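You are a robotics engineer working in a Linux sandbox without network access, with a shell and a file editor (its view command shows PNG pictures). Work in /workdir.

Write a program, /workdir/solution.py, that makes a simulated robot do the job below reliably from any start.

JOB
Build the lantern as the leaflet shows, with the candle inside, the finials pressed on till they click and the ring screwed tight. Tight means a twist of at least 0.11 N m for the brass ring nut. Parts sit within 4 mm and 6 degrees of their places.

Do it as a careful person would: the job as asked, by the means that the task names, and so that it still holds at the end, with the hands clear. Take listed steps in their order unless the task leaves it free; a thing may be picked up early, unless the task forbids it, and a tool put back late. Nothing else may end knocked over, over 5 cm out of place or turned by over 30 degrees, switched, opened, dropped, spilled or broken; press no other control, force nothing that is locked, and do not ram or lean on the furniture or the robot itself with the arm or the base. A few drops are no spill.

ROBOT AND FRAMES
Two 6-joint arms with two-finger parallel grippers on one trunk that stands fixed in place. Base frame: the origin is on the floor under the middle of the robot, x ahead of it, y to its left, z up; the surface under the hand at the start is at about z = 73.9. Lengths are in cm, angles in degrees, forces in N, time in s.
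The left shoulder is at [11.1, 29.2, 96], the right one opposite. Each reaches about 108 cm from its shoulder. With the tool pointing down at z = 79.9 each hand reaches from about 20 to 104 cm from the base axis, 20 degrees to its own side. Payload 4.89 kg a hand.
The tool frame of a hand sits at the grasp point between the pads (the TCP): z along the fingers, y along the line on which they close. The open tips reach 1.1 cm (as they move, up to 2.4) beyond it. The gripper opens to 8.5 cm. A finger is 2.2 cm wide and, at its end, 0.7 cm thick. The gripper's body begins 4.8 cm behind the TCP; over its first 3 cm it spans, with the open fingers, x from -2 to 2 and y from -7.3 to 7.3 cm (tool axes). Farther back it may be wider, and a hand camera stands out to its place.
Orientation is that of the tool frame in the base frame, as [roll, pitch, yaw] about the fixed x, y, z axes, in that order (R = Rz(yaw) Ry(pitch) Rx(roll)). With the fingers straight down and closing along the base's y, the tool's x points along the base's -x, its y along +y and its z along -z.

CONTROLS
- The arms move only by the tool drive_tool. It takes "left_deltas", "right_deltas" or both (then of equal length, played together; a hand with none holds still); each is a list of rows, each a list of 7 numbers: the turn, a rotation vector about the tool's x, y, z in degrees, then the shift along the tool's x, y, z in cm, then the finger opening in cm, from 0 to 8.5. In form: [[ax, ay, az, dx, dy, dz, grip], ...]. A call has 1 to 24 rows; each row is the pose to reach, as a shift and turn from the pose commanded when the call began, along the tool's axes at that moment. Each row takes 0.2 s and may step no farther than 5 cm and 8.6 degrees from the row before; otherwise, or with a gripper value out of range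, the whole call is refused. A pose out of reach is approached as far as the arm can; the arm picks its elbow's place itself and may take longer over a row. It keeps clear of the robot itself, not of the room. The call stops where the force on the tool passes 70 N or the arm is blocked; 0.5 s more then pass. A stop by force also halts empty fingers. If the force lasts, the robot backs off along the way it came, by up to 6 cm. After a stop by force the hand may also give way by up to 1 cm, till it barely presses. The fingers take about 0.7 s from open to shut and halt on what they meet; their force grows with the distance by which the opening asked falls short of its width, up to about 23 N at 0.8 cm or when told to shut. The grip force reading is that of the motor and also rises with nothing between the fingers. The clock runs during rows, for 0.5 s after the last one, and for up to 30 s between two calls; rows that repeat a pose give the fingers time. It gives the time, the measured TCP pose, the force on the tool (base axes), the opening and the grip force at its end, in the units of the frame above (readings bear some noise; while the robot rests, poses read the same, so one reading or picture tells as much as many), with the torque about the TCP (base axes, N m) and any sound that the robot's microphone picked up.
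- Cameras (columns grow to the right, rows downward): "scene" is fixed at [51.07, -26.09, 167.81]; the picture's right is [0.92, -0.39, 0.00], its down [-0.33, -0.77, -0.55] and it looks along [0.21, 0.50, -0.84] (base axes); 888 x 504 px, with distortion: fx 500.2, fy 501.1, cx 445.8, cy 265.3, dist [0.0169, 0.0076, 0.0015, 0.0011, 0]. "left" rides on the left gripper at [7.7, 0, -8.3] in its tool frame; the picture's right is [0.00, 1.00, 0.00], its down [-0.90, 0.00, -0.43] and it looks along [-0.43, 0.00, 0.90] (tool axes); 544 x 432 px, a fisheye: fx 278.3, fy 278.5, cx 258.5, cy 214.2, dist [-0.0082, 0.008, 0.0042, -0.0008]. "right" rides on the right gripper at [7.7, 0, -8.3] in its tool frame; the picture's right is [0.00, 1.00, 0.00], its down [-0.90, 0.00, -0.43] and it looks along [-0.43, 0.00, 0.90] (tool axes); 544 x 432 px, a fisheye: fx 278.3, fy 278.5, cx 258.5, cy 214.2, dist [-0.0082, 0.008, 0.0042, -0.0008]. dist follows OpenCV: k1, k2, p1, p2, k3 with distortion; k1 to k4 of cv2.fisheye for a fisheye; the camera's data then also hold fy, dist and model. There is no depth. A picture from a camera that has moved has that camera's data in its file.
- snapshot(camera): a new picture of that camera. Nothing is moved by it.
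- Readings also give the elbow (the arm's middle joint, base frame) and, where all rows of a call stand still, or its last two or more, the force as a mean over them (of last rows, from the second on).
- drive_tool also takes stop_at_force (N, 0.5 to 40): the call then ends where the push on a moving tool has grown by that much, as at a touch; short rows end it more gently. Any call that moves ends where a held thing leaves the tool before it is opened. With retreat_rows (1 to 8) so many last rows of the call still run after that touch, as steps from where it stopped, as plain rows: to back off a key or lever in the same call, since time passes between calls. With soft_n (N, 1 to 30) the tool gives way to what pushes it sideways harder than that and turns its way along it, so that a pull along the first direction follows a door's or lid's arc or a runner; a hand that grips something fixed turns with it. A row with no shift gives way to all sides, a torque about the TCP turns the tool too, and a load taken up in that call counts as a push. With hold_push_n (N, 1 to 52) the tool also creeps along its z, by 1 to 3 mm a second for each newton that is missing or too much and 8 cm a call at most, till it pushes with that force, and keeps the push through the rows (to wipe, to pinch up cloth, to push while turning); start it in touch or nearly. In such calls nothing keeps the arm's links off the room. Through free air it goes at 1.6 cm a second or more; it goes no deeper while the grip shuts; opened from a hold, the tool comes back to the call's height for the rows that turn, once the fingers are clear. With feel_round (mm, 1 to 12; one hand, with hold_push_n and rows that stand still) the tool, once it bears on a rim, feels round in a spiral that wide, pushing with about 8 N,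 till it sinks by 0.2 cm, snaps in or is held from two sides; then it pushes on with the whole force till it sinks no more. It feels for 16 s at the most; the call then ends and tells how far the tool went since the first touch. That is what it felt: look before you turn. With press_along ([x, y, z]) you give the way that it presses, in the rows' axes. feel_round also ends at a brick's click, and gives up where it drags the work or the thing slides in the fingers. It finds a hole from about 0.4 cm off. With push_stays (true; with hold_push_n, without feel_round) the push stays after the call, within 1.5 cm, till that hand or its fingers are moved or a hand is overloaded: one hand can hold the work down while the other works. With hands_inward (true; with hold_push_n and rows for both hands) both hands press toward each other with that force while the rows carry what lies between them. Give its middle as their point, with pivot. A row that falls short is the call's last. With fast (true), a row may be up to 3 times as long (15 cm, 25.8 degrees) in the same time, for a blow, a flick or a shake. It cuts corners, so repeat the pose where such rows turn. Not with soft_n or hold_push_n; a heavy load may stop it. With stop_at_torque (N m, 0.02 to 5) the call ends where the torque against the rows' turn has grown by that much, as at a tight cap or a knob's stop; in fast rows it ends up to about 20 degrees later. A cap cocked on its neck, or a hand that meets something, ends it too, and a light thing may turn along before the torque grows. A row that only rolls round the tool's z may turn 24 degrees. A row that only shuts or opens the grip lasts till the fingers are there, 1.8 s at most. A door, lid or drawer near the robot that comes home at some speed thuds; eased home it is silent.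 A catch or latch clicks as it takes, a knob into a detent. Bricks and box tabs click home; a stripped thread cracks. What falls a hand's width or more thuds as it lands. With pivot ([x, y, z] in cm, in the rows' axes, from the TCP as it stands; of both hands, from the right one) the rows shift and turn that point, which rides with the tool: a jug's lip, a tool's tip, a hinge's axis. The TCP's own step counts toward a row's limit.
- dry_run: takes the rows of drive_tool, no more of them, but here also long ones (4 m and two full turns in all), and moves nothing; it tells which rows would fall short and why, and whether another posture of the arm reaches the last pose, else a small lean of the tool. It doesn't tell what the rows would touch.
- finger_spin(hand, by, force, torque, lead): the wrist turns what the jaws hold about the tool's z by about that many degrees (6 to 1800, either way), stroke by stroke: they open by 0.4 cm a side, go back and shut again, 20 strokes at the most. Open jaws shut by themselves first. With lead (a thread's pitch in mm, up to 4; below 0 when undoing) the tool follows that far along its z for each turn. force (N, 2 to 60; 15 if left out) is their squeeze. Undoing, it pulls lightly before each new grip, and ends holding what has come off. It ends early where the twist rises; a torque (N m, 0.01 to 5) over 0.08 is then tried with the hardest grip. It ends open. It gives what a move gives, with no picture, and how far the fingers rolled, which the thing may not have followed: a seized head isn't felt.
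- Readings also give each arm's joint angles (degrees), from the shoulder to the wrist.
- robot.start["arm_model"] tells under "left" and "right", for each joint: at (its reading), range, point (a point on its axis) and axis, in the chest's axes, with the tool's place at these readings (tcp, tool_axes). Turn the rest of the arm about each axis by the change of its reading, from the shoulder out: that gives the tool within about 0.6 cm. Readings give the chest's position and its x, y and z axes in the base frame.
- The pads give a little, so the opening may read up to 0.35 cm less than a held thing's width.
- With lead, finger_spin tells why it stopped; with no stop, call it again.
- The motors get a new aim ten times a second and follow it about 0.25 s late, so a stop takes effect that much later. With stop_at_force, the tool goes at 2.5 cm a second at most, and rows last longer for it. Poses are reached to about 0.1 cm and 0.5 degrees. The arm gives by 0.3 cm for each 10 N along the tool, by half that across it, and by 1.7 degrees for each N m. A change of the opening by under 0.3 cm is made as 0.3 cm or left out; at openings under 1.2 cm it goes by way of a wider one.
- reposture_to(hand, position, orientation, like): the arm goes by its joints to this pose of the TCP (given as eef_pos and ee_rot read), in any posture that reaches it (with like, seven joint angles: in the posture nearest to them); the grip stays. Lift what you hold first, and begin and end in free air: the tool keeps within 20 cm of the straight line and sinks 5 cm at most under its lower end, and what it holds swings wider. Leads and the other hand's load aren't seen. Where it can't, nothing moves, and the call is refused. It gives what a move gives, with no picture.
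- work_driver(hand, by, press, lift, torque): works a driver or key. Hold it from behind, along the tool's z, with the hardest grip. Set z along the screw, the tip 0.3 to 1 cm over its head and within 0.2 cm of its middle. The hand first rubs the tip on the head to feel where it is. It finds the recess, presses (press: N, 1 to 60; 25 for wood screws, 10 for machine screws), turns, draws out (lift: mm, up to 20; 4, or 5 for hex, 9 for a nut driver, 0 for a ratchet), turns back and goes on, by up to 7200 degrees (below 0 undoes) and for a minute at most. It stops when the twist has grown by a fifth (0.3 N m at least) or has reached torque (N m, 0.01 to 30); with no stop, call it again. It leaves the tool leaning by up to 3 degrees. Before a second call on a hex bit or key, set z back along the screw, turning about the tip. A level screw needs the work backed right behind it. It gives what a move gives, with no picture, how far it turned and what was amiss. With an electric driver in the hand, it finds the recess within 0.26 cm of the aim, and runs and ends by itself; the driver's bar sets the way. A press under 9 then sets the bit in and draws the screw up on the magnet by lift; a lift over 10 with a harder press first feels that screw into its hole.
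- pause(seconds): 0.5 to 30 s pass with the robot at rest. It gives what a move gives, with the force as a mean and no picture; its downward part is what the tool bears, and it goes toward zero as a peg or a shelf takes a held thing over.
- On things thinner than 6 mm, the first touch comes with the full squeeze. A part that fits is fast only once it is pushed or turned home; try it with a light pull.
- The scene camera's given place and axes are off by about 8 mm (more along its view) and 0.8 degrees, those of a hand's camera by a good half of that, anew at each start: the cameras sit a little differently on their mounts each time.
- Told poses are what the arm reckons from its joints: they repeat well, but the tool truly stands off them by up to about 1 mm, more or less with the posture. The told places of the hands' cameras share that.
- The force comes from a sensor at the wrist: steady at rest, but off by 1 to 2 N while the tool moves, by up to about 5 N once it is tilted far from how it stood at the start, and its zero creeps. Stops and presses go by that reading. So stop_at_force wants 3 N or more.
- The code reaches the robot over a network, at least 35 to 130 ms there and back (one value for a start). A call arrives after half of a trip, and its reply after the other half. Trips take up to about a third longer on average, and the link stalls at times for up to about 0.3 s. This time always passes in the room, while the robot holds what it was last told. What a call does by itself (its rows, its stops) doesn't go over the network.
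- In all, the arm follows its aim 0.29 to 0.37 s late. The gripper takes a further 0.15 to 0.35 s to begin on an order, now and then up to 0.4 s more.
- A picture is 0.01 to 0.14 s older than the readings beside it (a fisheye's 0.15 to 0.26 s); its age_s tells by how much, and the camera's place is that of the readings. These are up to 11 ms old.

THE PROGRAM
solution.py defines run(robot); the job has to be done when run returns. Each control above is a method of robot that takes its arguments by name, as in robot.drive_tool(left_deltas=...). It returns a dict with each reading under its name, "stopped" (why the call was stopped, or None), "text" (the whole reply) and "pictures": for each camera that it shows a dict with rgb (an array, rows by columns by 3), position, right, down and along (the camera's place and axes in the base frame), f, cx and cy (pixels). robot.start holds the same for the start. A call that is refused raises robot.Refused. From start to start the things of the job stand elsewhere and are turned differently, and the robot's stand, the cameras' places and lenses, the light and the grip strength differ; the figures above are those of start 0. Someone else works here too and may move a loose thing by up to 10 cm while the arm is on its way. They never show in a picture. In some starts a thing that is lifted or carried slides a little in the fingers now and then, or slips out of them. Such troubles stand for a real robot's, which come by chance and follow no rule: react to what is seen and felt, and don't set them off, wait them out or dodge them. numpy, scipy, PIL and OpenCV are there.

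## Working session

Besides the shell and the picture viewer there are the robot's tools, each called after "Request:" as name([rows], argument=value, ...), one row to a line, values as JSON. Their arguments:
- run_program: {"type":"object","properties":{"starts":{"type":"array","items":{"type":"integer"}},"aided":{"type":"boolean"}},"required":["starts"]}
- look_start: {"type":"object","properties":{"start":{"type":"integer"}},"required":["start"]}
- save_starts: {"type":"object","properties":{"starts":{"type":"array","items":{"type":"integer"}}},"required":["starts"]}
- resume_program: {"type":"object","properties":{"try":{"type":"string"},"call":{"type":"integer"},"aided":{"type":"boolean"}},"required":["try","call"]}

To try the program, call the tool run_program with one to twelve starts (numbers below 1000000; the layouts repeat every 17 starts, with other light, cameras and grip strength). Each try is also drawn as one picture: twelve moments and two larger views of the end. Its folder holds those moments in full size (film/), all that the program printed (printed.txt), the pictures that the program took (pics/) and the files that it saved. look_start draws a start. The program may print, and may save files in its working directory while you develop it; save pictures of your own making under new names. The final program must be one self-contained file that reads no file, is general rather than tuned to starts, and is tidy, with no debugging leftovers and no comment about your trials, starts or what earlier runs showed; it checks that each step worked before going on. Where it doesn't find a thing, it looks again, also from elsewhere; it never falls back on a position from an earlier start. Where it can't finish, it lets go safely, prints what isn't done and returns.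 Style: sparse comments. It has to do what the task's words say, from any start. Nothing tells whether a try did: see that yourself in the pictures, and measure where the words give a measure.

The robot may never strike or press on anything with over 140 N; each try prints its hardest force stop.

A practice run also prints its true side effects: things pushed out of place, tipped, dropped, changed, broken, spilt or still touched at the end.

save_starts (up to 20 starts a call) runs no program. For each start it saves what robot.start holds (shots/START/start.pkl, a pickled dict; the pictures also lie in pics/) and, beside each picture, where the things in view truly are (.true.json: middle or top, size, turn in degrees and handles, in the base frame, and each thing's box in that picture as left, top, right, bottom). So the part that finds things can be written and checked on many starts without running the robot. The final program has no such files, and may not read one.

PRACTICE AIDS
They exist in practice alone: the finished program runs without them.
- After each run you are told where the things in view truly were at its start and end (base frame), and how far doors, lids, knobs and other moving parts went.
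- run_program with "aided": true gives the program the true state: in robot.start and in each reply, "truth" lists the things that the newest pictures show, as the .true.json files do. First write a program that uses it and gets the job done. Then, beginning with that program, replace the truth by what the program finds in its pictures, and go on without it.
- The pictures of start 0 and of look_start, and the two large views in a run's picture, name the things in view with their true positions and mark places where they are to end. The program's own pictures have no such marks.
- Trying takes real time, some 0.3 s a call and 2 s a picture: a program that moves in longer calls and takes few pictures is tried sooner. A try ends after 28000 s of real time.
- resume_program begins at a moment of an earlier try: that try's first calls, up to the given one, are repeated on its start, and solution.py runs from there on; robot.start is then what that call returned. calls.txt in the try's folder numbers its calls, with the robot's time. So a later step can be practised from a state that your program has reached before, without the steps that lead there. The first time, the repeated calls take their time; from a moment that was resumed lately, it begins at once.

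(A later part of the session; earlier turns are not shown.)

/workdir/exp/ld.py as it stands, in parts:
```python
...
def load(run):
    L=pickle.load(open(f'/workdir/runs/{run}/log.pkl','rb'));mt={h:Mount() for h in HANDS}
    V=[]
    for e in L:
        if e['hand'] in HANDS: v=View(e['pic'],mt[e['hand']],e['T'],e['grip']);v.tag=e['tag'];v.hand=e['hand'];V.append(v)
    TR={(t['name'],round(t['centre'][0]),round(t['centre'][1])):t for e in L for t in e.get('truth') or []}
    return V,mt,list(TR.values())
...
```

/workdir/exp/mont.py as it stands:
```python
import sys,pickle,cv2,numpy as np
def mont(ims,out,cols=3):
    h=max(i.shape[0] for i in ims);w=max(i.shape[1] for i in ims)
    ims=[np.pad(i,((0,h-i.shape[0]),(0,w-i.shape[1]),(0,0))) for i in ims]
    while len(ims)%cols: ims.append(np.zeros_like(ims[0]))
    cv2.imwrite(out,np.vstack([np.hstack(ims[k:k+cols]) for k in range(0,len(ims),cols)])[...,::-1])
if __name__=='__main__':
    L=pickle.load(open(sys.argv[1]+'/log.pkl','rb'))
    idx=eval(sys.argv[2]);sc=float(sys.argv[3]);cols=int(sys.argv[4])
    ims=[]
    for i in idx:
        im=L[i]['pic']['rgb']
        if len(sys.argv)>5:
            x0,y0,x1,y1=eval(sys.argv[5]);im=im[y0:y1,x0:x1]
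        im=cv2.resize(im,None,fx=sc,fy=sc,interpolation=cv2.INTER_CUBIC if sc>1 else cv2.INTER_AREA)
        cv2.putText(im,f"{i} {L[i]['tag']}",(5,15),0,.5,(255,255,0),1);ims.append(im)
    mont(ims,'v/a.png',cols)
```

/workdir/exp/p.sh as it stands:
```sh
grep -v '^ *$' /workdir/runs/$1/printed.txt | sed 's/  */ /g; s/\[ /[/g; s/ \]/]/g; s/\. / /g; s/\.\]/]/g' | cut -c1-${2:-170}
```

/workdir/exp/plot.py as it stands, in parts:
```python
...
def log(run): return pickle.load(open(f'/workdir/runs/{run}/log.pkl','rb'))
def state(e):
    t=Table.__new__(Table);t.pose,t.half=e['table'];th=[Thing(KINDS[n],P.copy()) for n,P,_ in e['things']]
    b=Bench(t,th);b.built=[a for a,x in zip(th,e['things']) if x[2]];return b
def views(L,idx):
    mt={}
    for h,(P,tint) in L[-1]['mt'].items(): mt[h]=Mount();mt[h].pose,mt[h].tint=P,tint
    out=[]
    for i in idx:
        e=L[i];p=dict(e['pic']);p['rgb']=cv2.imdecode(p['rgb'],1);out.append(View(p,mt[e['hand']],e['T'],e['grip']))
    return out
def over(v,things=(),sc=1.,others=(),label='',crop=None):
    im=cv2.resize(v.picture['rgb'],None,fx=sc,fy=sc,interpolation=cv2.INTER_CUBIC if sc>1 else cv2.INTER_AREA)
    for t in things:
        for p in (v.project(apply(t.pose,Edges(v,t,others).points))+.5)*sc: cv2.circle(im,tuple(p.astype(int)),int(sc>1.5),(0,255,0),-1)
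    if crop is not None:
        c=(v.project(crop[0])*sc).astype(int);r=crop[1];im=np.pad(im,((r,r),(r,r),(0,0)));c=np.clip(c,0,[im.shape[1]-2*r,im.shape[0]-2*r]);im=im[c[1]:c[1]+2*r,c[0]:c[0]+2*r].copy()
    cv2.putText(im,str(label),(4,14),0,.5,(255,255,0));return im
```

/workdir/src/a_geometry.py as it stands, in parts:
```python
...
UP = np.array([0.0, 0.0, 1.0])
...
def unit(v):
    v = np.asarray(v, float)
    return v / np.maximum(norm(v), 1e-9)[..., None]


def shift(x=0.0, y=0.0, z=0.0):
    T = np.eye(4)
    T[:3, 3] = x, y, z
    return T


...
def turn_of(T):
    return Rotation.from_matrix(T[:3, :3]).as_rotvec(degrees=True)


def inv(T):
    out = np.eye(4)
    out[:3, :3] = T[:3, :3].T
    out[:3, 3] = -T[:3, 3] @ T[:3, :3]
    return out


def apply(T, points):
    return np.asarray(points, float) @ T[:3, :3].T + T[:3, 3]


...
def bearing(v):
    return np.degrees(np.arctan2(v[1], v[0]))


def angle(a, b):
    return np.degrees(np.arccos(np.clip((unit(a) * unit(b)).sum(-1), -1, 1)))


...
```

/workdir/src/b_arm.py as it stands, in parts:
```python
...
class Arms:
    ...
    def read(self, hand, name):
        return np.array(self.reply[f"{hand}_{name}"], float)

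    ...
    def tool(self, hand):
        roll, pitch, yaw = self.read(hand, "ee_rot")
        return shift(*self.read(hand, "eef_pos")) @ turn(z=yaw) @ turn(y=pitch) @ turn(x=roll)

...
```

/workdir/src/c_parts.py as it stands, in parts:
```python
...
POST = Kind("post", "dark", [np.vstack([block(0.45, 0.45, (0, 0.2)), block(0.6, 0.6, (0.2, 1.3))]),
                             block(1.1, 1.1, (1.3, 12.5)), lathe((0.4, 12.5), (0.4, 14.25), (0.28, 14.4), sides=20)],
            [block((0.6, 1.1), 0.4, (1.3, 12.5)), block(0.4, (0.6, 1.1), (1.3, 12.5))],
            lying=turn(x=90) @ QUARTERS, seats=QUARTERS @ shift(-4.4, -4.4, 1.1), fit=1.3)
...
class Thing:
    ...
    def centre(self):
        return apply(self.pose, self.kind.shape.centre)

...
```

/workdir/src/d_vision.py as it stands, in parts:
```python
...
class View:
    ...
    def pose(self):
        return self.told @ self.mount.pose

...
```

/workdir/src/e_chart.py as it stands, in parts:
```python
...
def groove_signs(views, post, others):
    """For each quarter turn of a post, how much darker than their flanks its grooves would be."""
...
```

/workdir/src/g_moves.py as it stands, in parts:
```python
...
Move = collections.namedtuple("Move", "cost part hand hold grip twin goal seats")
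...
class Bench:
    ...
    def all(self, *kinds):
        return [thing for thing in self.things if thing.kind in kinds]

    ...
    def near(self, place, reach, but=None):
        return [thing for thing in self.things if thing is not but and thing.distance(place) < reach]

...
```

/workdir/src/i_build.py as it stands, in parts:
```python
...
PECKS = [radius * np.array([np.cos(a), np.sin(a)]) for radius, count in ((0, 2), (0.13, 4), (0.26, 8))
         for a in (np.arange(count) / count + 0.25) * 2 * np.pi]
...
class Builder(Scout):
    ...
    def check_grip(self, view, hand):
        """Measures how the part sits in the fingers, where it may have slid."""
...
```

View /workdir/v/a.png

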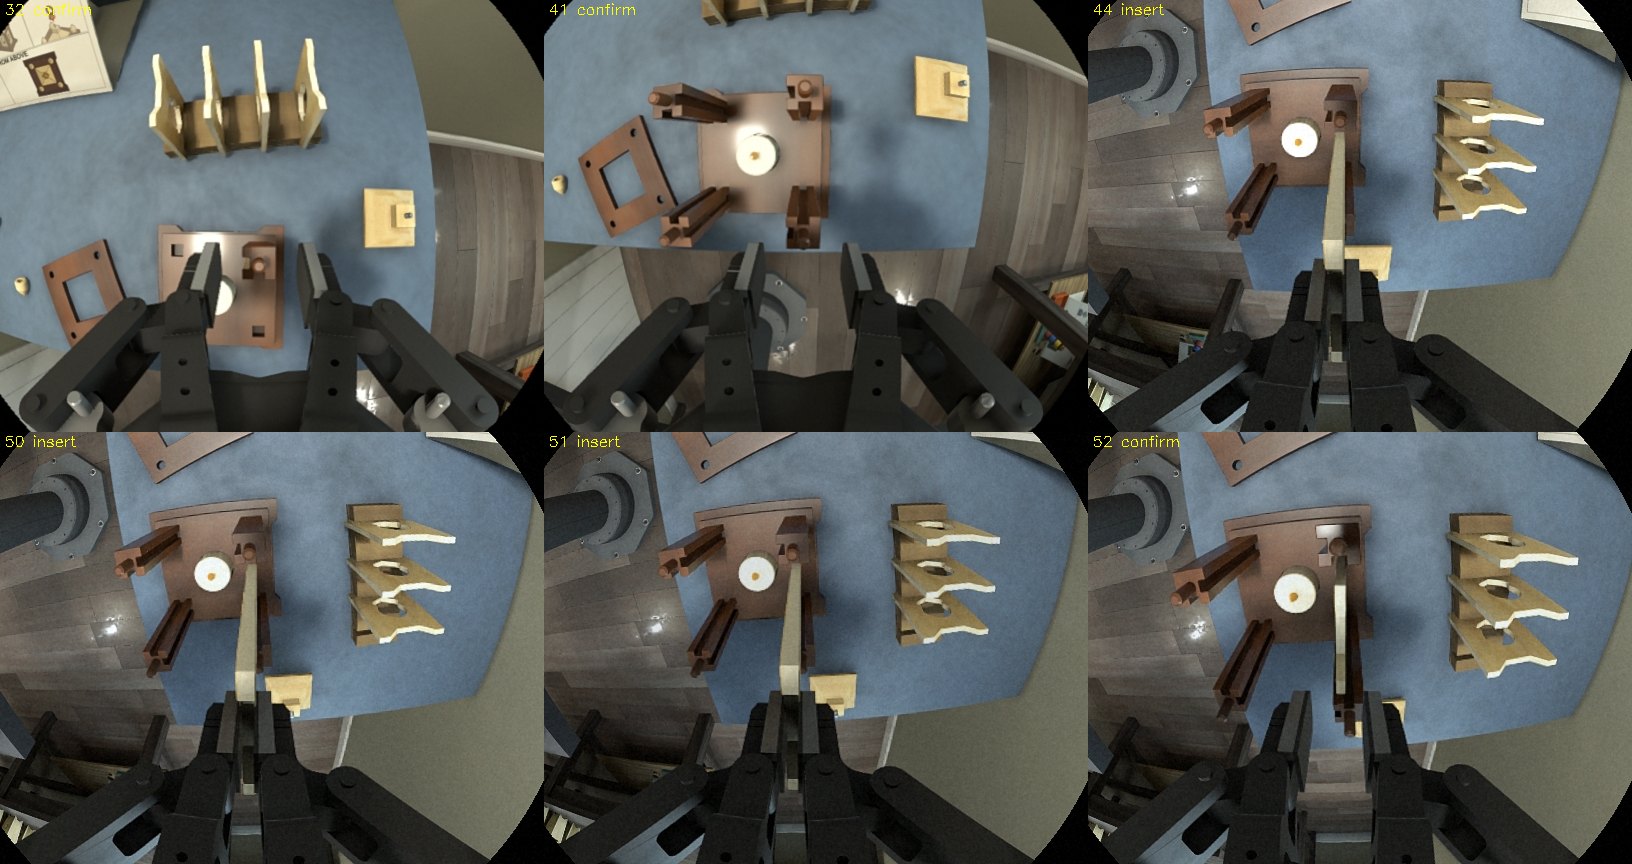

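```bash
cd /workdir && cat exp/ld.py; cat exp/t10.py; cat > exp/t12.py <<'EOF'
exec(open('/workdir/exp/plot.py').read())
L=log('025_start5');n=next(i for i,e in enumerate(L) if e['tag']!='look');b=state(L[n]);V=views(L,range(n));print(n)
for p in b.all(POST):
    print(p.centre.round(1),round(bearing(p.pose[:3,0])),groove_signs(V[:16],p,b.near(p.centre,15)).round(1),groove_signs(V,p,b.near(p.centre,15)).round(1))
p=min(b.all(POST),key=lambda p:p.centre[1])
ims=[]
for i,v in enumerate(V):
    g=groove_signs([v],p,b.near(p.centre,15))
    if abs(g).max()>.3: print(i,g.round(1));ims.append(over(v,[p],2,b.things,i,(apply(p.pose,[0,0,9]),130)))
mont(ims,'v/a.png',5)
EOF
python exp/t12.py
```

```text
import glob,pickle,sys,json,time
for f in sorted(glob.glob('/workdir/src/*.py')): exec(compile(open(f).read(),f,'exec'))
sys.path.insert(0,'/workdir/exp')
from mont import mont
np.set_printoptions(precision=2,suppress=True,linewidth=200)
def show(T): return f'{T[:3,3]} {turn_of(T)}'
def load(run):
    L=pickle.load(open(f'/workdir/runs/{run}/log.pkl','rb'));mt={h:Mount() for h in HANDS}
    V=[]
    for e in L:
        if e['hand'] in HANDS: v=View(e['pic'],mt[e['hand']],e['T'],e['grip']);v.tag=e['tag'];v.hand=e['hand'];V.append(v)
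    TR={(t['name'],round(t['centre'][0]),round(t['centre'][1])):t for e in L for t in e.get('truth') or []}
    return V,mt,list(TR.values())
def truez(TR): return np.mean([t['centre'][2]-t['size'][2]/2 for t in TR if t['name'] in('lantern base','top frame')])
exec(open('/workdir/exp/plot.py').read())
F=pickle.load(open('exp/found.pkl','rb'))
for s in F:
    V,mt,TR=load(f'017_start{s}');t,things=world(s)
    for h in mt: mt[h].pose=F[s]['mt'][h]
    print(s,end=' ')
    for p in [a for a in things if a.kind is POST]:
        x=min((x for x in TR if x['name']=='grooved post'),key=lambda x:norm(x['centre']-p.centre))
        k=round(wrap(x['yaw']-bearing(p.pose[:3,0]))/90)%4
        sc=groove_signs(V,p,things);print(f'{sc[k]-np.delete(sc,k).max():+.1f}',end=' ')
    print(end='| ')
for run in('018_start0','019_start8','018_start8'):
    L=log(run);print()
    for i,e in enumerate(L):
        if e['tag']=='pick':
            b=state(e);v,=views(L,[i]);p=min(b.things,key=lambda t:norm(t.centre+10*UP-v.tool[:3,3]))
            if p.kind is POST: fit([v],[p],[sliding(p)],b.things);print(groove_signs([v],p,b.things).round(1),end=' ')
22
[94.6 47.5 82.6] -107 [10.3  3.9  1.1  7.5] [31.5 11.   5.5 26. ]
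[93.  42.1 82.6] 73 [ 7.2  2.5 -3.7  0.9] [34.1 22.3 -1.3 10.4]
[91.4 36.8 82.6] -17 [ 7.5  2.5 -2.   3. ] [27.5 15.6 -4.7  7.2]
[89.7 31.4 82.6] 163 [ 9.   4.5 -0.5  4.1] [16.4  3.2 -4.6  8.6]
2 [ 1.2  1.  -0.1  0.1]
4 [2.6 0.3 0.  2.2]
5 [0.1 0.5 0.5 0.2]
6 [ 1.4 -0.4 -0.6  1.2]
9 [0.9 0.8 0.  0.1]
11 [ 0.6  0.5 -0.   0.1]
12 [1.1 0.9 0.  0.2]
15 [1.1 0.8 0.  0.3]
16 [ 3.4  0.  -0.7  2.8]
17 [ 1.3 -0.4 -1.   0.7]
18 [ 1.3 -0.4 -1.3  0.4]
21 [ 1.3 -0.4 -1.1  0.6]
```

View /workdir/v/a.png

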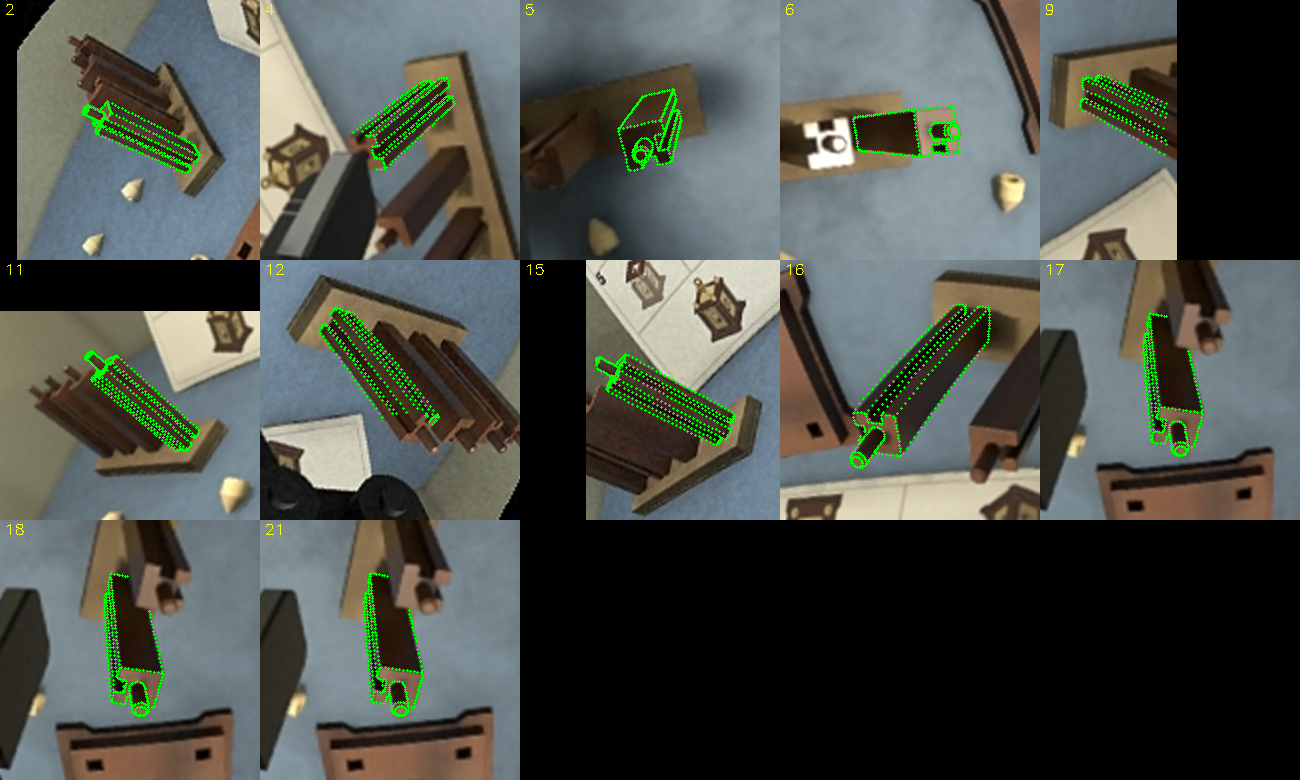

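```bash
cd /workdir && cat > exp/z.py <<'EOF'
exec(open('/workdir/exp/plot.py').read())
# run, indices, world point, scale, radius, columns, [overlay]
L=log(sys.argv[1]);idx=list(eval(sys.argv[2]));ims=[]
for i,v in zip(idx,views(L,idx)):
    b=state(L[i]);P=np.array(eval(sys.argv[3]),float)
    for h,(k,g) in L[i]['load'].items(): b.things[k].pose=v.tool@inv(g)
    ims.append(over(v,b.near(P,8) if len(sys.argv)>7 else [],float(sys.argv[4]),b.things,f"{i} {L[i]['tag']}",(P,int(sys.argv[5]))))
mont(ims,'v/a.png',int(sys.argv[6]))
EOF
python exp/z.py 025_start5 "31,32,35,38,41,43,52,54" "[79,-19.3,87]" 3 150 4;  sh exp/p.sh 025_start5 130 | sed -n '7,22p'
```

```text
MOVE t103.2 c49 roof right cost 3.9 lean 0/0 [81 -22 78]->[83 -36 75] relay
 #22 place [0.06 0.06 -0] 0.0 [0.72]
 c59 at_forc4 STOP d[0.04 0 0.37] z81.07 F[-0 -1 1] M0.03 w2.4 
MOVE t150.7 c61 base left cost 4.0 lean 0/0 [90 12 76]->[75 -16 75] relay
 #23 place [0.04 0.02 -0] 0.1 [0.84]
 c71 at_forc4 STOP d[-0.02 0 0.3] z78.35 F[0 -0 -3] M0.0 w4.44 
MOVE t179.5 c73 candle right cost 4.4 lean 0/0 [86 -0 78]->[75 -16 76] 
 #24 place [-0.06 0.01 -0] 9.4 [0.74]
 #25 place [-0.04 -0.01 -0] 5.2 [0.71]
 #26 place [-0.02 0.01 -0] 11.4 [0.72]
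 #27 place [0.04 0.01 -0] 0.4 [0.79]
 #28 grip [-0.06 0.02 0.03][-0.1 -0.7 -0] [0.78]
 lantern [0.02 0.04 0.01] 0.5 0.9 0.9
 c91 at_forc4 STOP d[-0.01 0 0.25] z80.30 F[0 0 1] M0.03 w3.76 
 #29 seated True [0.93] [-0.01 -0.01 -0.18] 0.5
MOVE t215.8 c94 post left cost 5.0 lean 30/30 [90 31 83]->[79 -20 76] 
```

View /workdir/v/a.png

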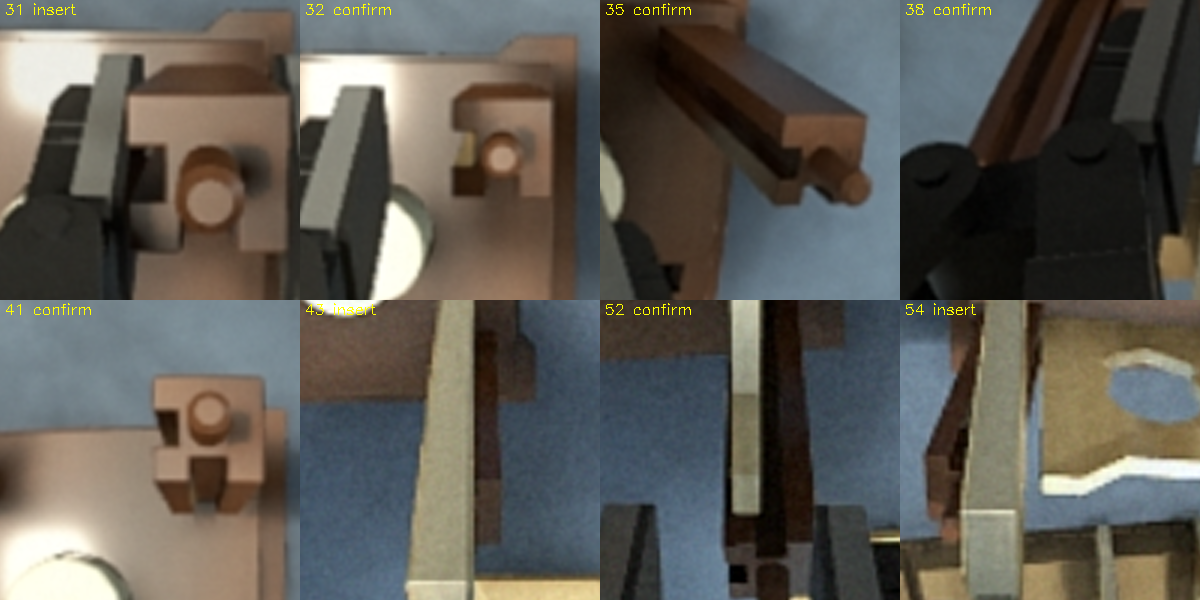

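```bash
cd /workdir && python exp/z.py 025_start5 "41,43,46,49,51,52" "[78.5,-16,87]" 2.5 260 3 1
```

```text
(no output)
```

View /workdir/v/a.png

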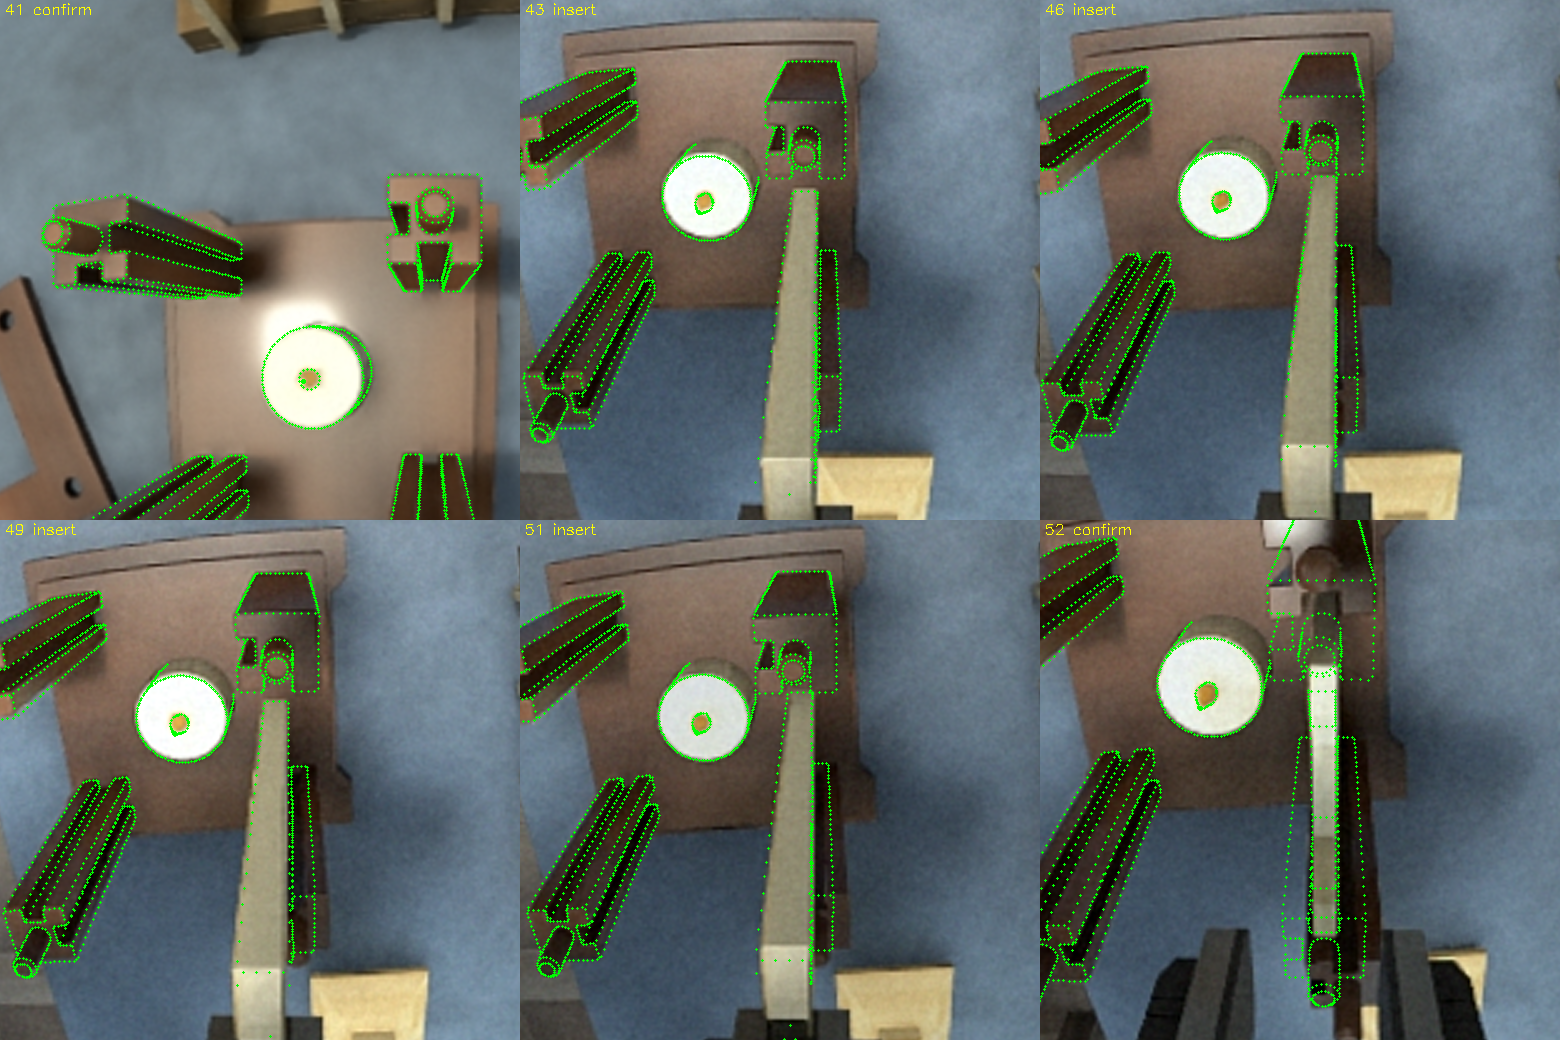

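```bash
cd /workdir && cat > exp/s.py <<'EOF'
import sys,re,glob
for d in sorted(glob.glob(f'/workdir/runs/{sys.argv[1]}_*'),key=lambda s:int(s.split('start')[1])):
    t=open(d+'/printed.txt').read();out=[]
    for m in t.split('\nMOVE ')[1:]:
        w=m.split();n=m.count(' grip [');rel='relay' in m.split('\n')[0]
        k={'post':'P','panel':'N','top':'F','finial':'f','ring':'R','roof':'O','candle':'C','base':'B'}[w[2]]
        sb=re.findall(r'Setback: (.*)\.',m)
        out.append(k+('~' if rel else '')+(str(n) if n>1 else '')+''.join(f'<{x[-22:]}>' for x in sb[:2])+('!' if 'thud' in m else ''))
    print(d.split('start')[1],' '.join(out)[:int(sys.argv[2]) if len(sys.argv)>2 else 330],'|',*re.findall(r'Not done.*|.*not finished.*|\w*Error.*',t),*re.findall(r'MOVE t(\d+)',t)[-1:])
EOF
python exp/s.py 025; sh exp/p.sh 025_start2 130 | sed -n '22,30p;45,75p'
```

```text
1 B~<e brought to its place> C P P<st is not where it was> P P<st is not where it was> P<st is not where it was> P<st is not where it was> P<st is not where it was> P<st is not where it was> P<st is not where it was> P<st is not where it was> P<st is not where it was> P<st is not where it was> P<st is not where it was> P<st is not | Not done: ['1 x top frame to place', '4 x finial to place', '1 x roof to place', '1 x ring nut to place'] 2447
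2 C P P P<ped out of the fingers> P P N N<ped out of the fingers> N2 N6 N6 F14<p frame does not go in> F14<p frame does not go in> F14<p frame does not go in> F10<se is not where it was><e brought to its place> F14<p frame does not go in><e brought to its place> F14<p frame does not go in> F4<se is not where it was><e brought to i | Not done: ['1 x top frame to place', '4 x finial to place', '1 x roof to place', '1 x ring nut to place'] 2082
3 C~ B~ C P P P P4<s askew in the fingers> P N N N2 N F f f f6 f~ f14< finial does not go in> f2<not stayed in its seat><e brought to its place> | Not done: ['1 x finial to place', '1 x roof to place', '1 x ring nut to place'] 902
4 B~ C P P P P N N2 N N F f2 f f3 f~ f O R~ R~ R<the ring went on askew><e brought to its place> R<ut is not where it was><e brought to its place> R<ut is not where it was><e brought to its place> | Not done: ['1 x ring nut to place'] 2441
5 O~ B~ C P P P P N9 N2 N6<se is not where it was><ck is not where it was>! N~ N~<el is not where it was><e brought to its place> | Not done: ['2 x panel to place', '1 x top frame to place', '4 x finial to place', '1 x roof to place', '1 x ring nut to place'] 1801
6 F~ B~ C P P P P N2 N N2 N F f<gers missed the finial> f f12 f f~ f O2 R~ R | Not done: [] 858
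 c74 at_forc4 STOP d[-0.02 0.04 0.37] z87.93 F[1 0 0] M0.02 w2.18 
 #24 seated True [0.65] [-0.07 0.01 -0.03] 0.1
MOVE t168.9 c77 post left cost 3.5 lean 0/0 [86 22 83]->[77 -8 76] 
 #25 place [-0.02 0.01 -0] 0.5 [0.64]
Setback: a part slipped out of the fingers.
 rate post [86 21.8 82.7] [-0 -0 1] 0.8
SEARCHED 221.2 38 missing []
MOVE t221.2 c111 post left cost 3.5 lean 0/0 [84 27 83]->[77 -8 76] 
 #38 place [-0.03 0.02 -0] 0.3 [0.67]
 c154 at_forc7 d[0.01 -0.05 0.27] z87.84 F[2 -0 6] M0.06 w0.59 
 #46 seated True [0.89] [0 -0.05 -0.04] 0.5
MOVE t319.8 c157 panel right cost 3.8 lean 0/0 [83 -38 81]->[81 -7 77] 
 #47 place [0.03 0 -0] 0.4 [0.95]
Setback: a part slipped out of the fingers.
 rate panel [82.5 -37.8 81.1] [0 0 1] 0.8
SEARCHED 348.0 52 missing []
MOVE t348.0 c174 panel right cost 3.8 lean 0/0 [85 -34 81]->[81 -7 77] 
 #52 place [0.02 0.01 -0] 0.6 [0.91]
 #53 grip [-0.02 0.01 -0.09][0.3 -0 0.1] [0.89]
 lantern [0.04 -0.05 0] 0.1 0.85 0.41
 c184 at_forc4 STOP d[-0.06 0.04 2.42] z99.06 F[2 0 0] M0.0 w0.59 
 #54 grip [-0.01 -0 0.01][0 0 -0] [0.91]
 lantern [-0.06 -0 -0.05] 0.1 0.88 0.51
 c189 at_forc7 STOP d[0.01 0.03 0.43] z87.84 F[1 -0 1] M0.0 w0.59 
 #55 seated True [0.92] [-0 0.07 -0.02] 0.4
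MOVE t381.2 c192 panel right cost 3.8 lean 0/0 [81 -42 81]->[79 1 77] 
 #56 place [0.05 0.03 -0] 0.2 [0.85]
 #57 grip [-0.04 -0.01 0.1][0.1 -0.3 -0] [0.93]
 lantern [0.03 -0.02 -0.01] 0.1 0.83 0.47
 c202 at_forc4 STOP d[-0.02 -0.05 2.34] z99.12 F[1 -0 1] M-0.01 w0.59 
 #58 grip [-0.06 -0 -0.02][0.1 0.5 -0] [0.95]
 lantern [-0.02 0.02 -0.02] 0.1 0.86 0.38
 c206 at_forc4 STOP d[0.02 -0.01 2.42] z99.15 F[1 0 0] M0.0 w0.59 
 #59 grip [0 0.04 0.09][0 -0 0.2] [0.95]
 lantern [0.03 0.02 -0.01] 0.1 0.85 0.43
 c210 at_forc4 STOP d[-0.01 -0.01 2.32] z99.13 F[1 0 0] M-0.01 w0.59 
 #60 grip [-0.01 0 -0.02][0.1 0.2 -0] [0.94]
 lantern [-0 0.01 -0.01] 0.0 0.87 0.47
 c214 at_forc4 STOP d[-0.1 0.03 2.38] z99.16 F[2 -0 -1] M-0.01 w0.59 
 #61 grip [-0.02 -0.02 -0.02][0 -0.1 -0.1] [0.91]
```

```bash
cd /workdir && cat > exp/m.sh <<'EOF'
# run, move number(s) (1-based), max lines
sh /workdir/exp/p.sh $1 ${4:-120} | awk -v n=" $2 " '/^MOVE/{c++} index(n," "c" ")' | sed 's/at_forc/f/; s/ M-\?0\.[0-9]*//' | head -${3:-30} | tr '\n' '|' | sed 's/| lantern/ L/g; s/| c/ c/g' | tr '|' '\n'
EOF
sh exp/m.sh 025_start6 "14 15" 48; sh exp/m.sh 025_start3 "16" 22;  sh exp/m.sh 025_start3 "17 18" 16; sh exp/m.sh 025_start4 "12 14" 28
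```

```text
MOVE t517.2 c244 finial left cost 10.2 lean 49/64 [76 26 75]->[83 -10 89] 
 #65 place [0.01 0.05 0] 8.8 [0.6]
 #66 place [0.09 0.03 0] 7.2 [0.57]
 #67 place [-0.09 -0 0] 5.0 [0.59]
 #68 place [-0.02 0.05 0] 6.5 [0.55]
 #69 grip [0.03 0.02 -0.11][0.5 -0.6 1.9] [0.82] L [0.02 -0.09 0] 0.1 0.93 0.93
 #70 seated True [0.71] [0.07 -0.04 -0] 0.0
 #71 lantern [-0.15 0.08 -0.01] 0.3 0.87 0.87 c270 f5 STOP d[0.01 0.04 0.56] z93.57 F[0 1 2] w0.0  c271 push_n15 d[0.07 -0.03 -0.07] z93.50 F[-0 2 14] w0.0  c272 push_n26 d[-0.02 0.01 -0.11] z93.39 F[-1 1 26] w0.0 snap
MOVE t570.4 c273 finial left cost 10.4 lean 41/72 [91 62 75]->[82 -2 89] 
 #72 place [-0.22 0.03 -0] 2.7 [0.77]
 #73 grip [0.15 0.02 -0.24][0.3 -2.4 1.4] [0.78] L [0.11 -0.14 0] 0.5 0.94 0.94 c285 f4 STOP d[0.07 -0.04 0.7] z90.67 F[3 -1 3] w2.05 
 #74 grip [0.1 0.01 -0.12][0 -0.4 0] [0.84] L [0.04 -0.08 -0] 0.1 0.92 0.92 c289 f4 STOP d[0.04 -0 0.84] z90.66 F[3 -0 3] w2.05 
 #75 grip [-0.01 0.01 0.02][0.2 -0.9 1.1] [0.78] L [-0.03 -0 -0] 0.0 0.94 0.94 c293 f4 STOP d[-0.02 0.03 0.83] z90.63 F[3 -1 3] w2.05 
 #76 grip [-0.14 -0.02 0.13][-0 -0.8 -1] [0.84] L [0.04 0.04 -0] 0.1 0.86 0.86 c297 f4 STOP d[-0 0 0.69] z90.63 F[3 -1 3] w2.05 
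 #77 grip [-0.02 0 0.01][0.2 -0.6 1.2] [0.72] L [-0.06 0 -0] 0.1 0.89 0.89 c301 f4 STOP d[0.02 0.01 0.65] z90.59 F[3 -2 3] w2.05 
 #78 grip [-0.03 0 0.1][0 -1 0.7] [0.78] L [0.03 -0.03 -0] 0.1 0.93 0.93 c305 f4 STOP d[0.02 0.06 0.48] z90.44 F[3 -1 2] w2.05 
 #79 grip [0.07 0.01 -0.18][0 -0.9 -0.1] [0.73] L [-0.04 -0.02 -0] 0.1 0.93 0.93 c309 f4 STOP d[-0.03 0.03 0.74] z90.57 F[4 -1 3] w2.05 
 #80 grip [-0.04 0 0.1][-0.1 0.2 -0.4] [0.63] L [-0 0 -0] 0.1 0.93 0.93 c313 f4 STOP d[-0.03 -0.03 0.65] z90.54 F[3 -1 3] w2.05 
 #81 grip [-0.02 0 -0.01][-0 -0.3 -0.1] [0.69] L [0.04 0.03 -0] 0.1 0.89 0.89 c317 f4 STOP d[-0.06 -0.02 0.64] z90.54 F[3 -0 3] w2.05 
 #82 grip [-0.07 -0.03 0.18][0.4 -1.3 -0.2] [0.6] L [0.03 -0.05 0] 0.1 0.92 0.92 c321 f4 STOP d[0.05 -0 0.57] z90.52 F[3 -0 3] w2.05 
 #83 grip [0.42 0.01 0.45][-0.6 0.3 0.5] [0.6] L [0.04 0.04 -0] 0.2 0.95 0.95 c325 f4 STOP d[-0.02 0.03 0.77] z90.39 F[4 -1 3] w2.05 
 #84 grip [-0.58 -0.03 -0.16][0.1 -0.5 0.4] [0.54]
MOVE t674.8 c336 finial left cost 8.7 lean 41/72 [75 39 75]->[66 9 89] 
 #93 place [-0.1 -0.19 0] 1.8 [0.72]
 #94 grip [-0.05 -0.02 -0.08][0.1 -2.1 -0.8] [0.92] L [-0.01 0.04 0.01] 0.1 0.87 0.84 c348 f4 STOP d[0.05 0.03 0.66] z90.89 F[4 -1 1] w2.08 
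 #95 grip [0.04 0.01 -0.1][-0.3 -3.3 -0.5] [0.71] L [-0.03 -0 0.04] 0.0 0.84 0.84 c352 f4 STOP d[-0 -0.07 0.7] z90.80 F[4 0 1] w2.08 
 #96 grip [0 -0 0.01][0 -1.4 0.4] [0.78] L [-0.03 -0.02 0.01] 0.1 0.86 0.85 c356 f4 STOP d[0.02 0.05 0.69] z90.76 F[5 -0 1] w2.08 
 #97 grip [-0 -0.01 0.01][0.2 -0.5 0.4] [0.76] L [0.02 0.02 0] 0.1 0.87 0.85 c360 f4 STOP d[-0.06 0 0.68] z90.74 F[4 -0 0] w2.08 
 #98 grip [-0.04 -0 0.09][0.3 -1.8 0.8] [0.8] L [-0 -0.04 -0] 0.2 0.87 0.86 c364 f4 STOP d[-0.03 0.01 0.59] z90.65 F[4 0 2] w2.08 
 #99 grip [-0.03 0.01 0.1][-0.2 -0.4 0.8] [0.92] L [0.01 -0 -0.01] 0.0 0.73 0.72
 #100 seated True [0.91] [0.18 0.05 0.12] 0.0
 #101 lantern [0.06 -0.01 0.01] 0.0 0.94 0.82 c375 f5 STOP d[0.03 -0.05 0.51] z93.59 F[-0 -0 1] w0.0 
MOVE t743.9 c378 finial left cost 13.7 lean 12/12 [97 50 75]->[70 -14 75] relay
 #102 place [0.14 0.09 -0] 25.2 [0.75]
 #103 place [-0.01 0.01 -0] 1.3 [0.71] c389 f4 STOP d[-0.05 0.04 0.32] z76.35 F[0 0 0] w2.24 
MOVE t773.2 c391 finial right cost 8.0 lean 49/64 [69 -13 75]->[66 17 89] 
 #104 place [-0.14 0.09 0] 5.4 [0.79]
 #105 place [-0.02 0.08 0] 16.3 [0.74]
 #106 place [-0.01 -0.02 0] 19.2 [0.7]
 #107 place [0.01 0.01 0] 21.5 [0.71]
 #108 grip [0.18 0 -0.21][-0.6 1 -1.2] [0.72] L [-0.07 0 -0.04] 0.0 0.85 0.83 c409 f4 STOP d[0.02 0.03 0.89] z91.19 F[1 6 3] w2.08 
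 #109 grip [-0 0.02 0][-0 -0.3 0.3] [0.72] L [0.04 -0.03 0.01] 0.0 0.84 0.84 c413 f4 STOP d[0.02 -0.06 0.9] z91.20 F[1 6 2] w2.08 
 #110 grip [0.02 0 -0.01][-0.4 -0.5 -1] [0.82]
MOVE t442.4 c200 finial left cost 8.0 lean 41/72 [67 54 74]->[74 13 88] 
 #51 place [0.17 -0.14 -0] 5.5 [0.55]
 #52 place [0.02 0.05 0] 2.2 [0.58]
 #53 grip [-0.07 0.02 0.03][-0.4 -1.6 0.8] [0.81] L [-0.04 0.02 -0.06] 0.3 0.85 0.85 c212 f4 STOP d[0.04 -0.06 0.67] z90.46 F[-2 1 2] w2.07 
 #54 grip [-0.1 -0.02 0.13][0.9 -1 1.3] [0.63] L [-0.04 -0.02 -0.01] 0.1 0.83 0.82
 #55 seated True [0.7] [-0.01 -0.03 0.02] 0.1
 #56 lantern [0.09 0.05 -0.02] 0.0 0.94 0.93 c223 f5 STOP d[0.06 0.03 0.57] z93.07 F[-0 0 2] w0.0  c224 push_n15 d[0 0.03 -0.15] z92.92 F[-0 1 14] w0.0 snap
MOVE t528.7 c247 finial left cost 10.6 lean 9/104 [77 39 74]->[66 14 88] 
 #62 place [0.22 0.1 0] 0.9 [0.81]
 #63 grip [-0 0.07 -0.03][-1.2 -1.9 0.7] [0.87] L [-0.03 -0.06 -0] 0.4 0.96 0.96 c258 f4 STOP d[-0.07 0.05 0.61] z89.86 F[-4 -1 1] w2.07 
 #64 grip [0.01 -0.02 -0.03][-0.4 -2.6 1.5] [0.82] L [0.04 0.13 0.02] 0.6 0.91 0.92 c262 f4 STOP d[-0.04 -0.05 0.61] z89.81 F[-3 -1 2] w2.07 
 #65 grip [-0.13 0.02 0.13][-0.6 -1.2 0.6] [0.86] L [-0.03 0.03 0.02] 0.0 0.82 0.79
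 #66 seated False [0] [0 0 0] 0.0
 seated True [0.77] [-0.04 -0.07 0.07] 0.1
 #70 lantern [-0.01 -0.03 -0] 0.3 0.93 0.88 c280 f5 STOP d[-0.01 -0 0.55] z93.08 F[-0 0 1] w0.0  c281 push_n15 d[0.08 -0.01 -0.15] z92.93 F[-1 0 15] w0.0 snap
```

```bash
cd /workdir && cat > exp/zz.py <<'EOF'
exec(open('/workdir/exp/plot.py').read())
# "run:idx,idx run:idx", tool point, scale, radius, columns
ims=[]
for item in sys.argv[1].split():
    run,idx=item.split(':');L=log(run);idx=[int(x) for x in idx.split(',')]
    for i,v in zip(idx,views(L,idx)):
        e=L[i+1] if L[i+1]['load'] else L[i]
        b=state(e);P=apply(v.tool,np.array(eval(sys.argv[2]),float))
        for h,(k,g) in e['load'].items(): b.things[k].pose=v.tool@inv(g)
        for th in ([],b.near(P,8)): ims.append(over(v,th,float(sys.argv[3]),b.things,f"{i} {L[i]['tag']}",(P,int(sys.argv[4]))))
mont(ims,'v/a.png',int(sys.argv[5]))
EOF
python exp/zz.py "025_start6:73,78 025_start3:94,108" "[-2,0,3]" 3 200 4
```

```text
(no output)
```

View /workdir/v/a.png

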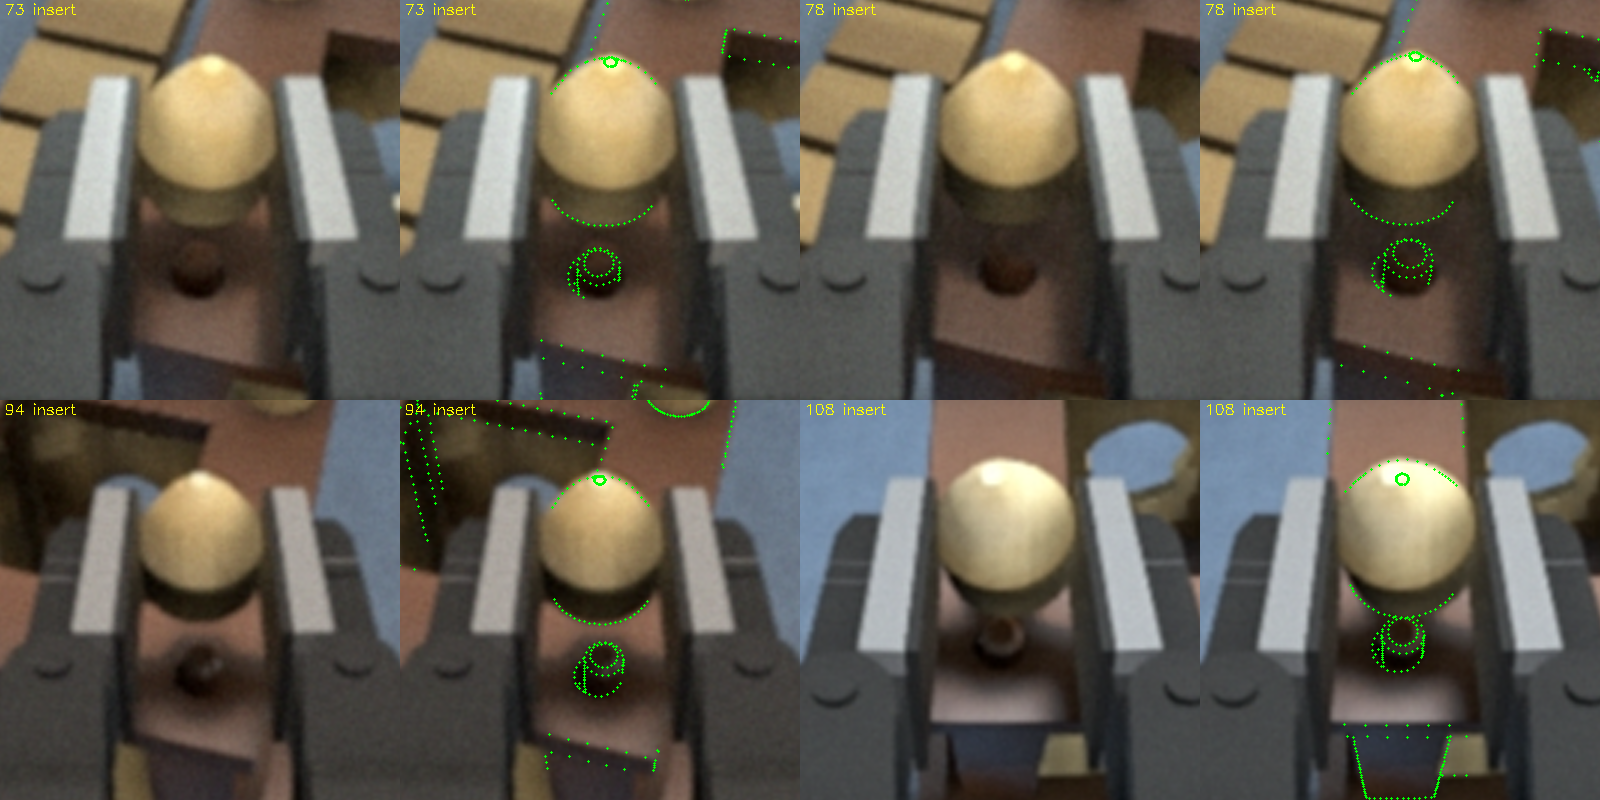

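```bash
cd /workdir && cat > exp/t13.py <<'EOF'
exec(open('/workdir/exp/plot.py').read())
for run in sys.argv[1].split():
    L=log(run);i=0
    while i<len(L):
        e=L[i]
        if e['tag']=='insert' and e['load'] and e['things'][list(e['load'].values())[0][0]][0]==sys.argv[2]:
            j=i
            while L[j]['tag']=='insert': j+=1
            out=[]
            for n,k in enumerate(range(i,min(j,i+14))):
                b=state(L[k]);v,=views(L,[k]);h=L[k]['hand'];idx,g=L[k]['load'][h]
                B=Builder.__new__(Builder);B.bench=b;B.tool=lambda h:v.tool;part=b.things[idx]
                if n==0: grasp=part.pose@g;nom=g
                B.grasp=grasp;B.load={h:Move(0,part,h,None,g,None,None,True)}
                try: B.check_grip(v,h)
                except Failed: break
                g=B.load[h].grip;off=PECKS[n]
                P=v.tool@inv(g);u=unit(v.tool[:3,0]*[1,1,0]+v.tool[:3,2]*[1,1,0]);w=v.tool[:3,1]
                d=(P@shift(*off)@g@inv(nom))[:3,3]-P[:3,3]
                out.append(f"({d@u:.2f} {d@w:.2f} {d[2]:.2f} {turn_of(inv(g)@nom)[1]:.0f})")
            print(run[-2:],i,round(angle(v.tool[:3,2],-UP)),' '.join(out));i=j
        else: i+=1
EOF
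python exp/t13.py "025_start3 025_start4 025_start6" finial
```

```text
t3 86 72 (0.12 0.01 0.05 -1)
t3 90 80 (0.29 0.02 -0.21 -3)
t3 94 81 (0.12 0.01 0.03 -2) (0.27 -0.00 -0.03 -5) (0.29 0.13 -0.02 -7) (0.42 0.02 -0.01 -7) (0.24 -0.09 0.06 -9) (0.02 0.04 0.11 -10)
t3 108 64 (0.10 -0.03 -0.26 1) (0.09 -0.04 -0.26 1) (0.10 0.07 -0.27 0) (0.25 -0.06 -0.28 0) (0.10 -0.20 -0.28 1) (-0.01 -0.10 -0.29 0) (0.13 0.14 -0.29 -1) (0.40 0.09 -0.44 0) (0.44 -0.11 -0.45 0) (0.36 -0.30 -0.45 0) (0.16 -0.37 -0.45 0) (-0.03 -0.28 -0.45 0) (-0.08 -0.11 -0.44 0) (0.05 0.09 -0.60 1)
t3 127 32 (0.11 -0.03 0.39 0) (0.11 -0.07 0.79 0)
t4 53 74 (0.02 -0.01 0.08 -2) (-0.06 0.03 0.22 -3)
t4 59 72 (0.14 -0.04 0.04 -2)
t4 63 109 (0.08 -0.05 0.01 -2) (0.18 0.01 0.01 -4) (0.03 0.14 0.10 -6)
t4 77 64 (0.04 0.02 0.11 -1)
t6 69 64 (0.09 0.02 -0.07 -1)
t6 73 80 (0.22 0.01 -0.21 -2) (0.33 -0.00 -0.34 -3) (0.32 0.13 -0.33 -4) (0.37 0.01 -0.16 -4) (0.25 -0.11 -0.13 -5) (0.04 0.03 -0.07 -6) (0.34 0.27 -0.17 -7) (0.44 0.19 -0.11 -7) (0.55 0.00 -0.10 -7) (0.33 -0.16 0.01 -8) (-0.37 -0.24 -0.33 -8) (-0.30 -0.14 0.22 -9)
t6 88 80 (0.30 -0.02 -0.21 -4)
t6 96 64 (0.16 0.03 -0.14 0)
```

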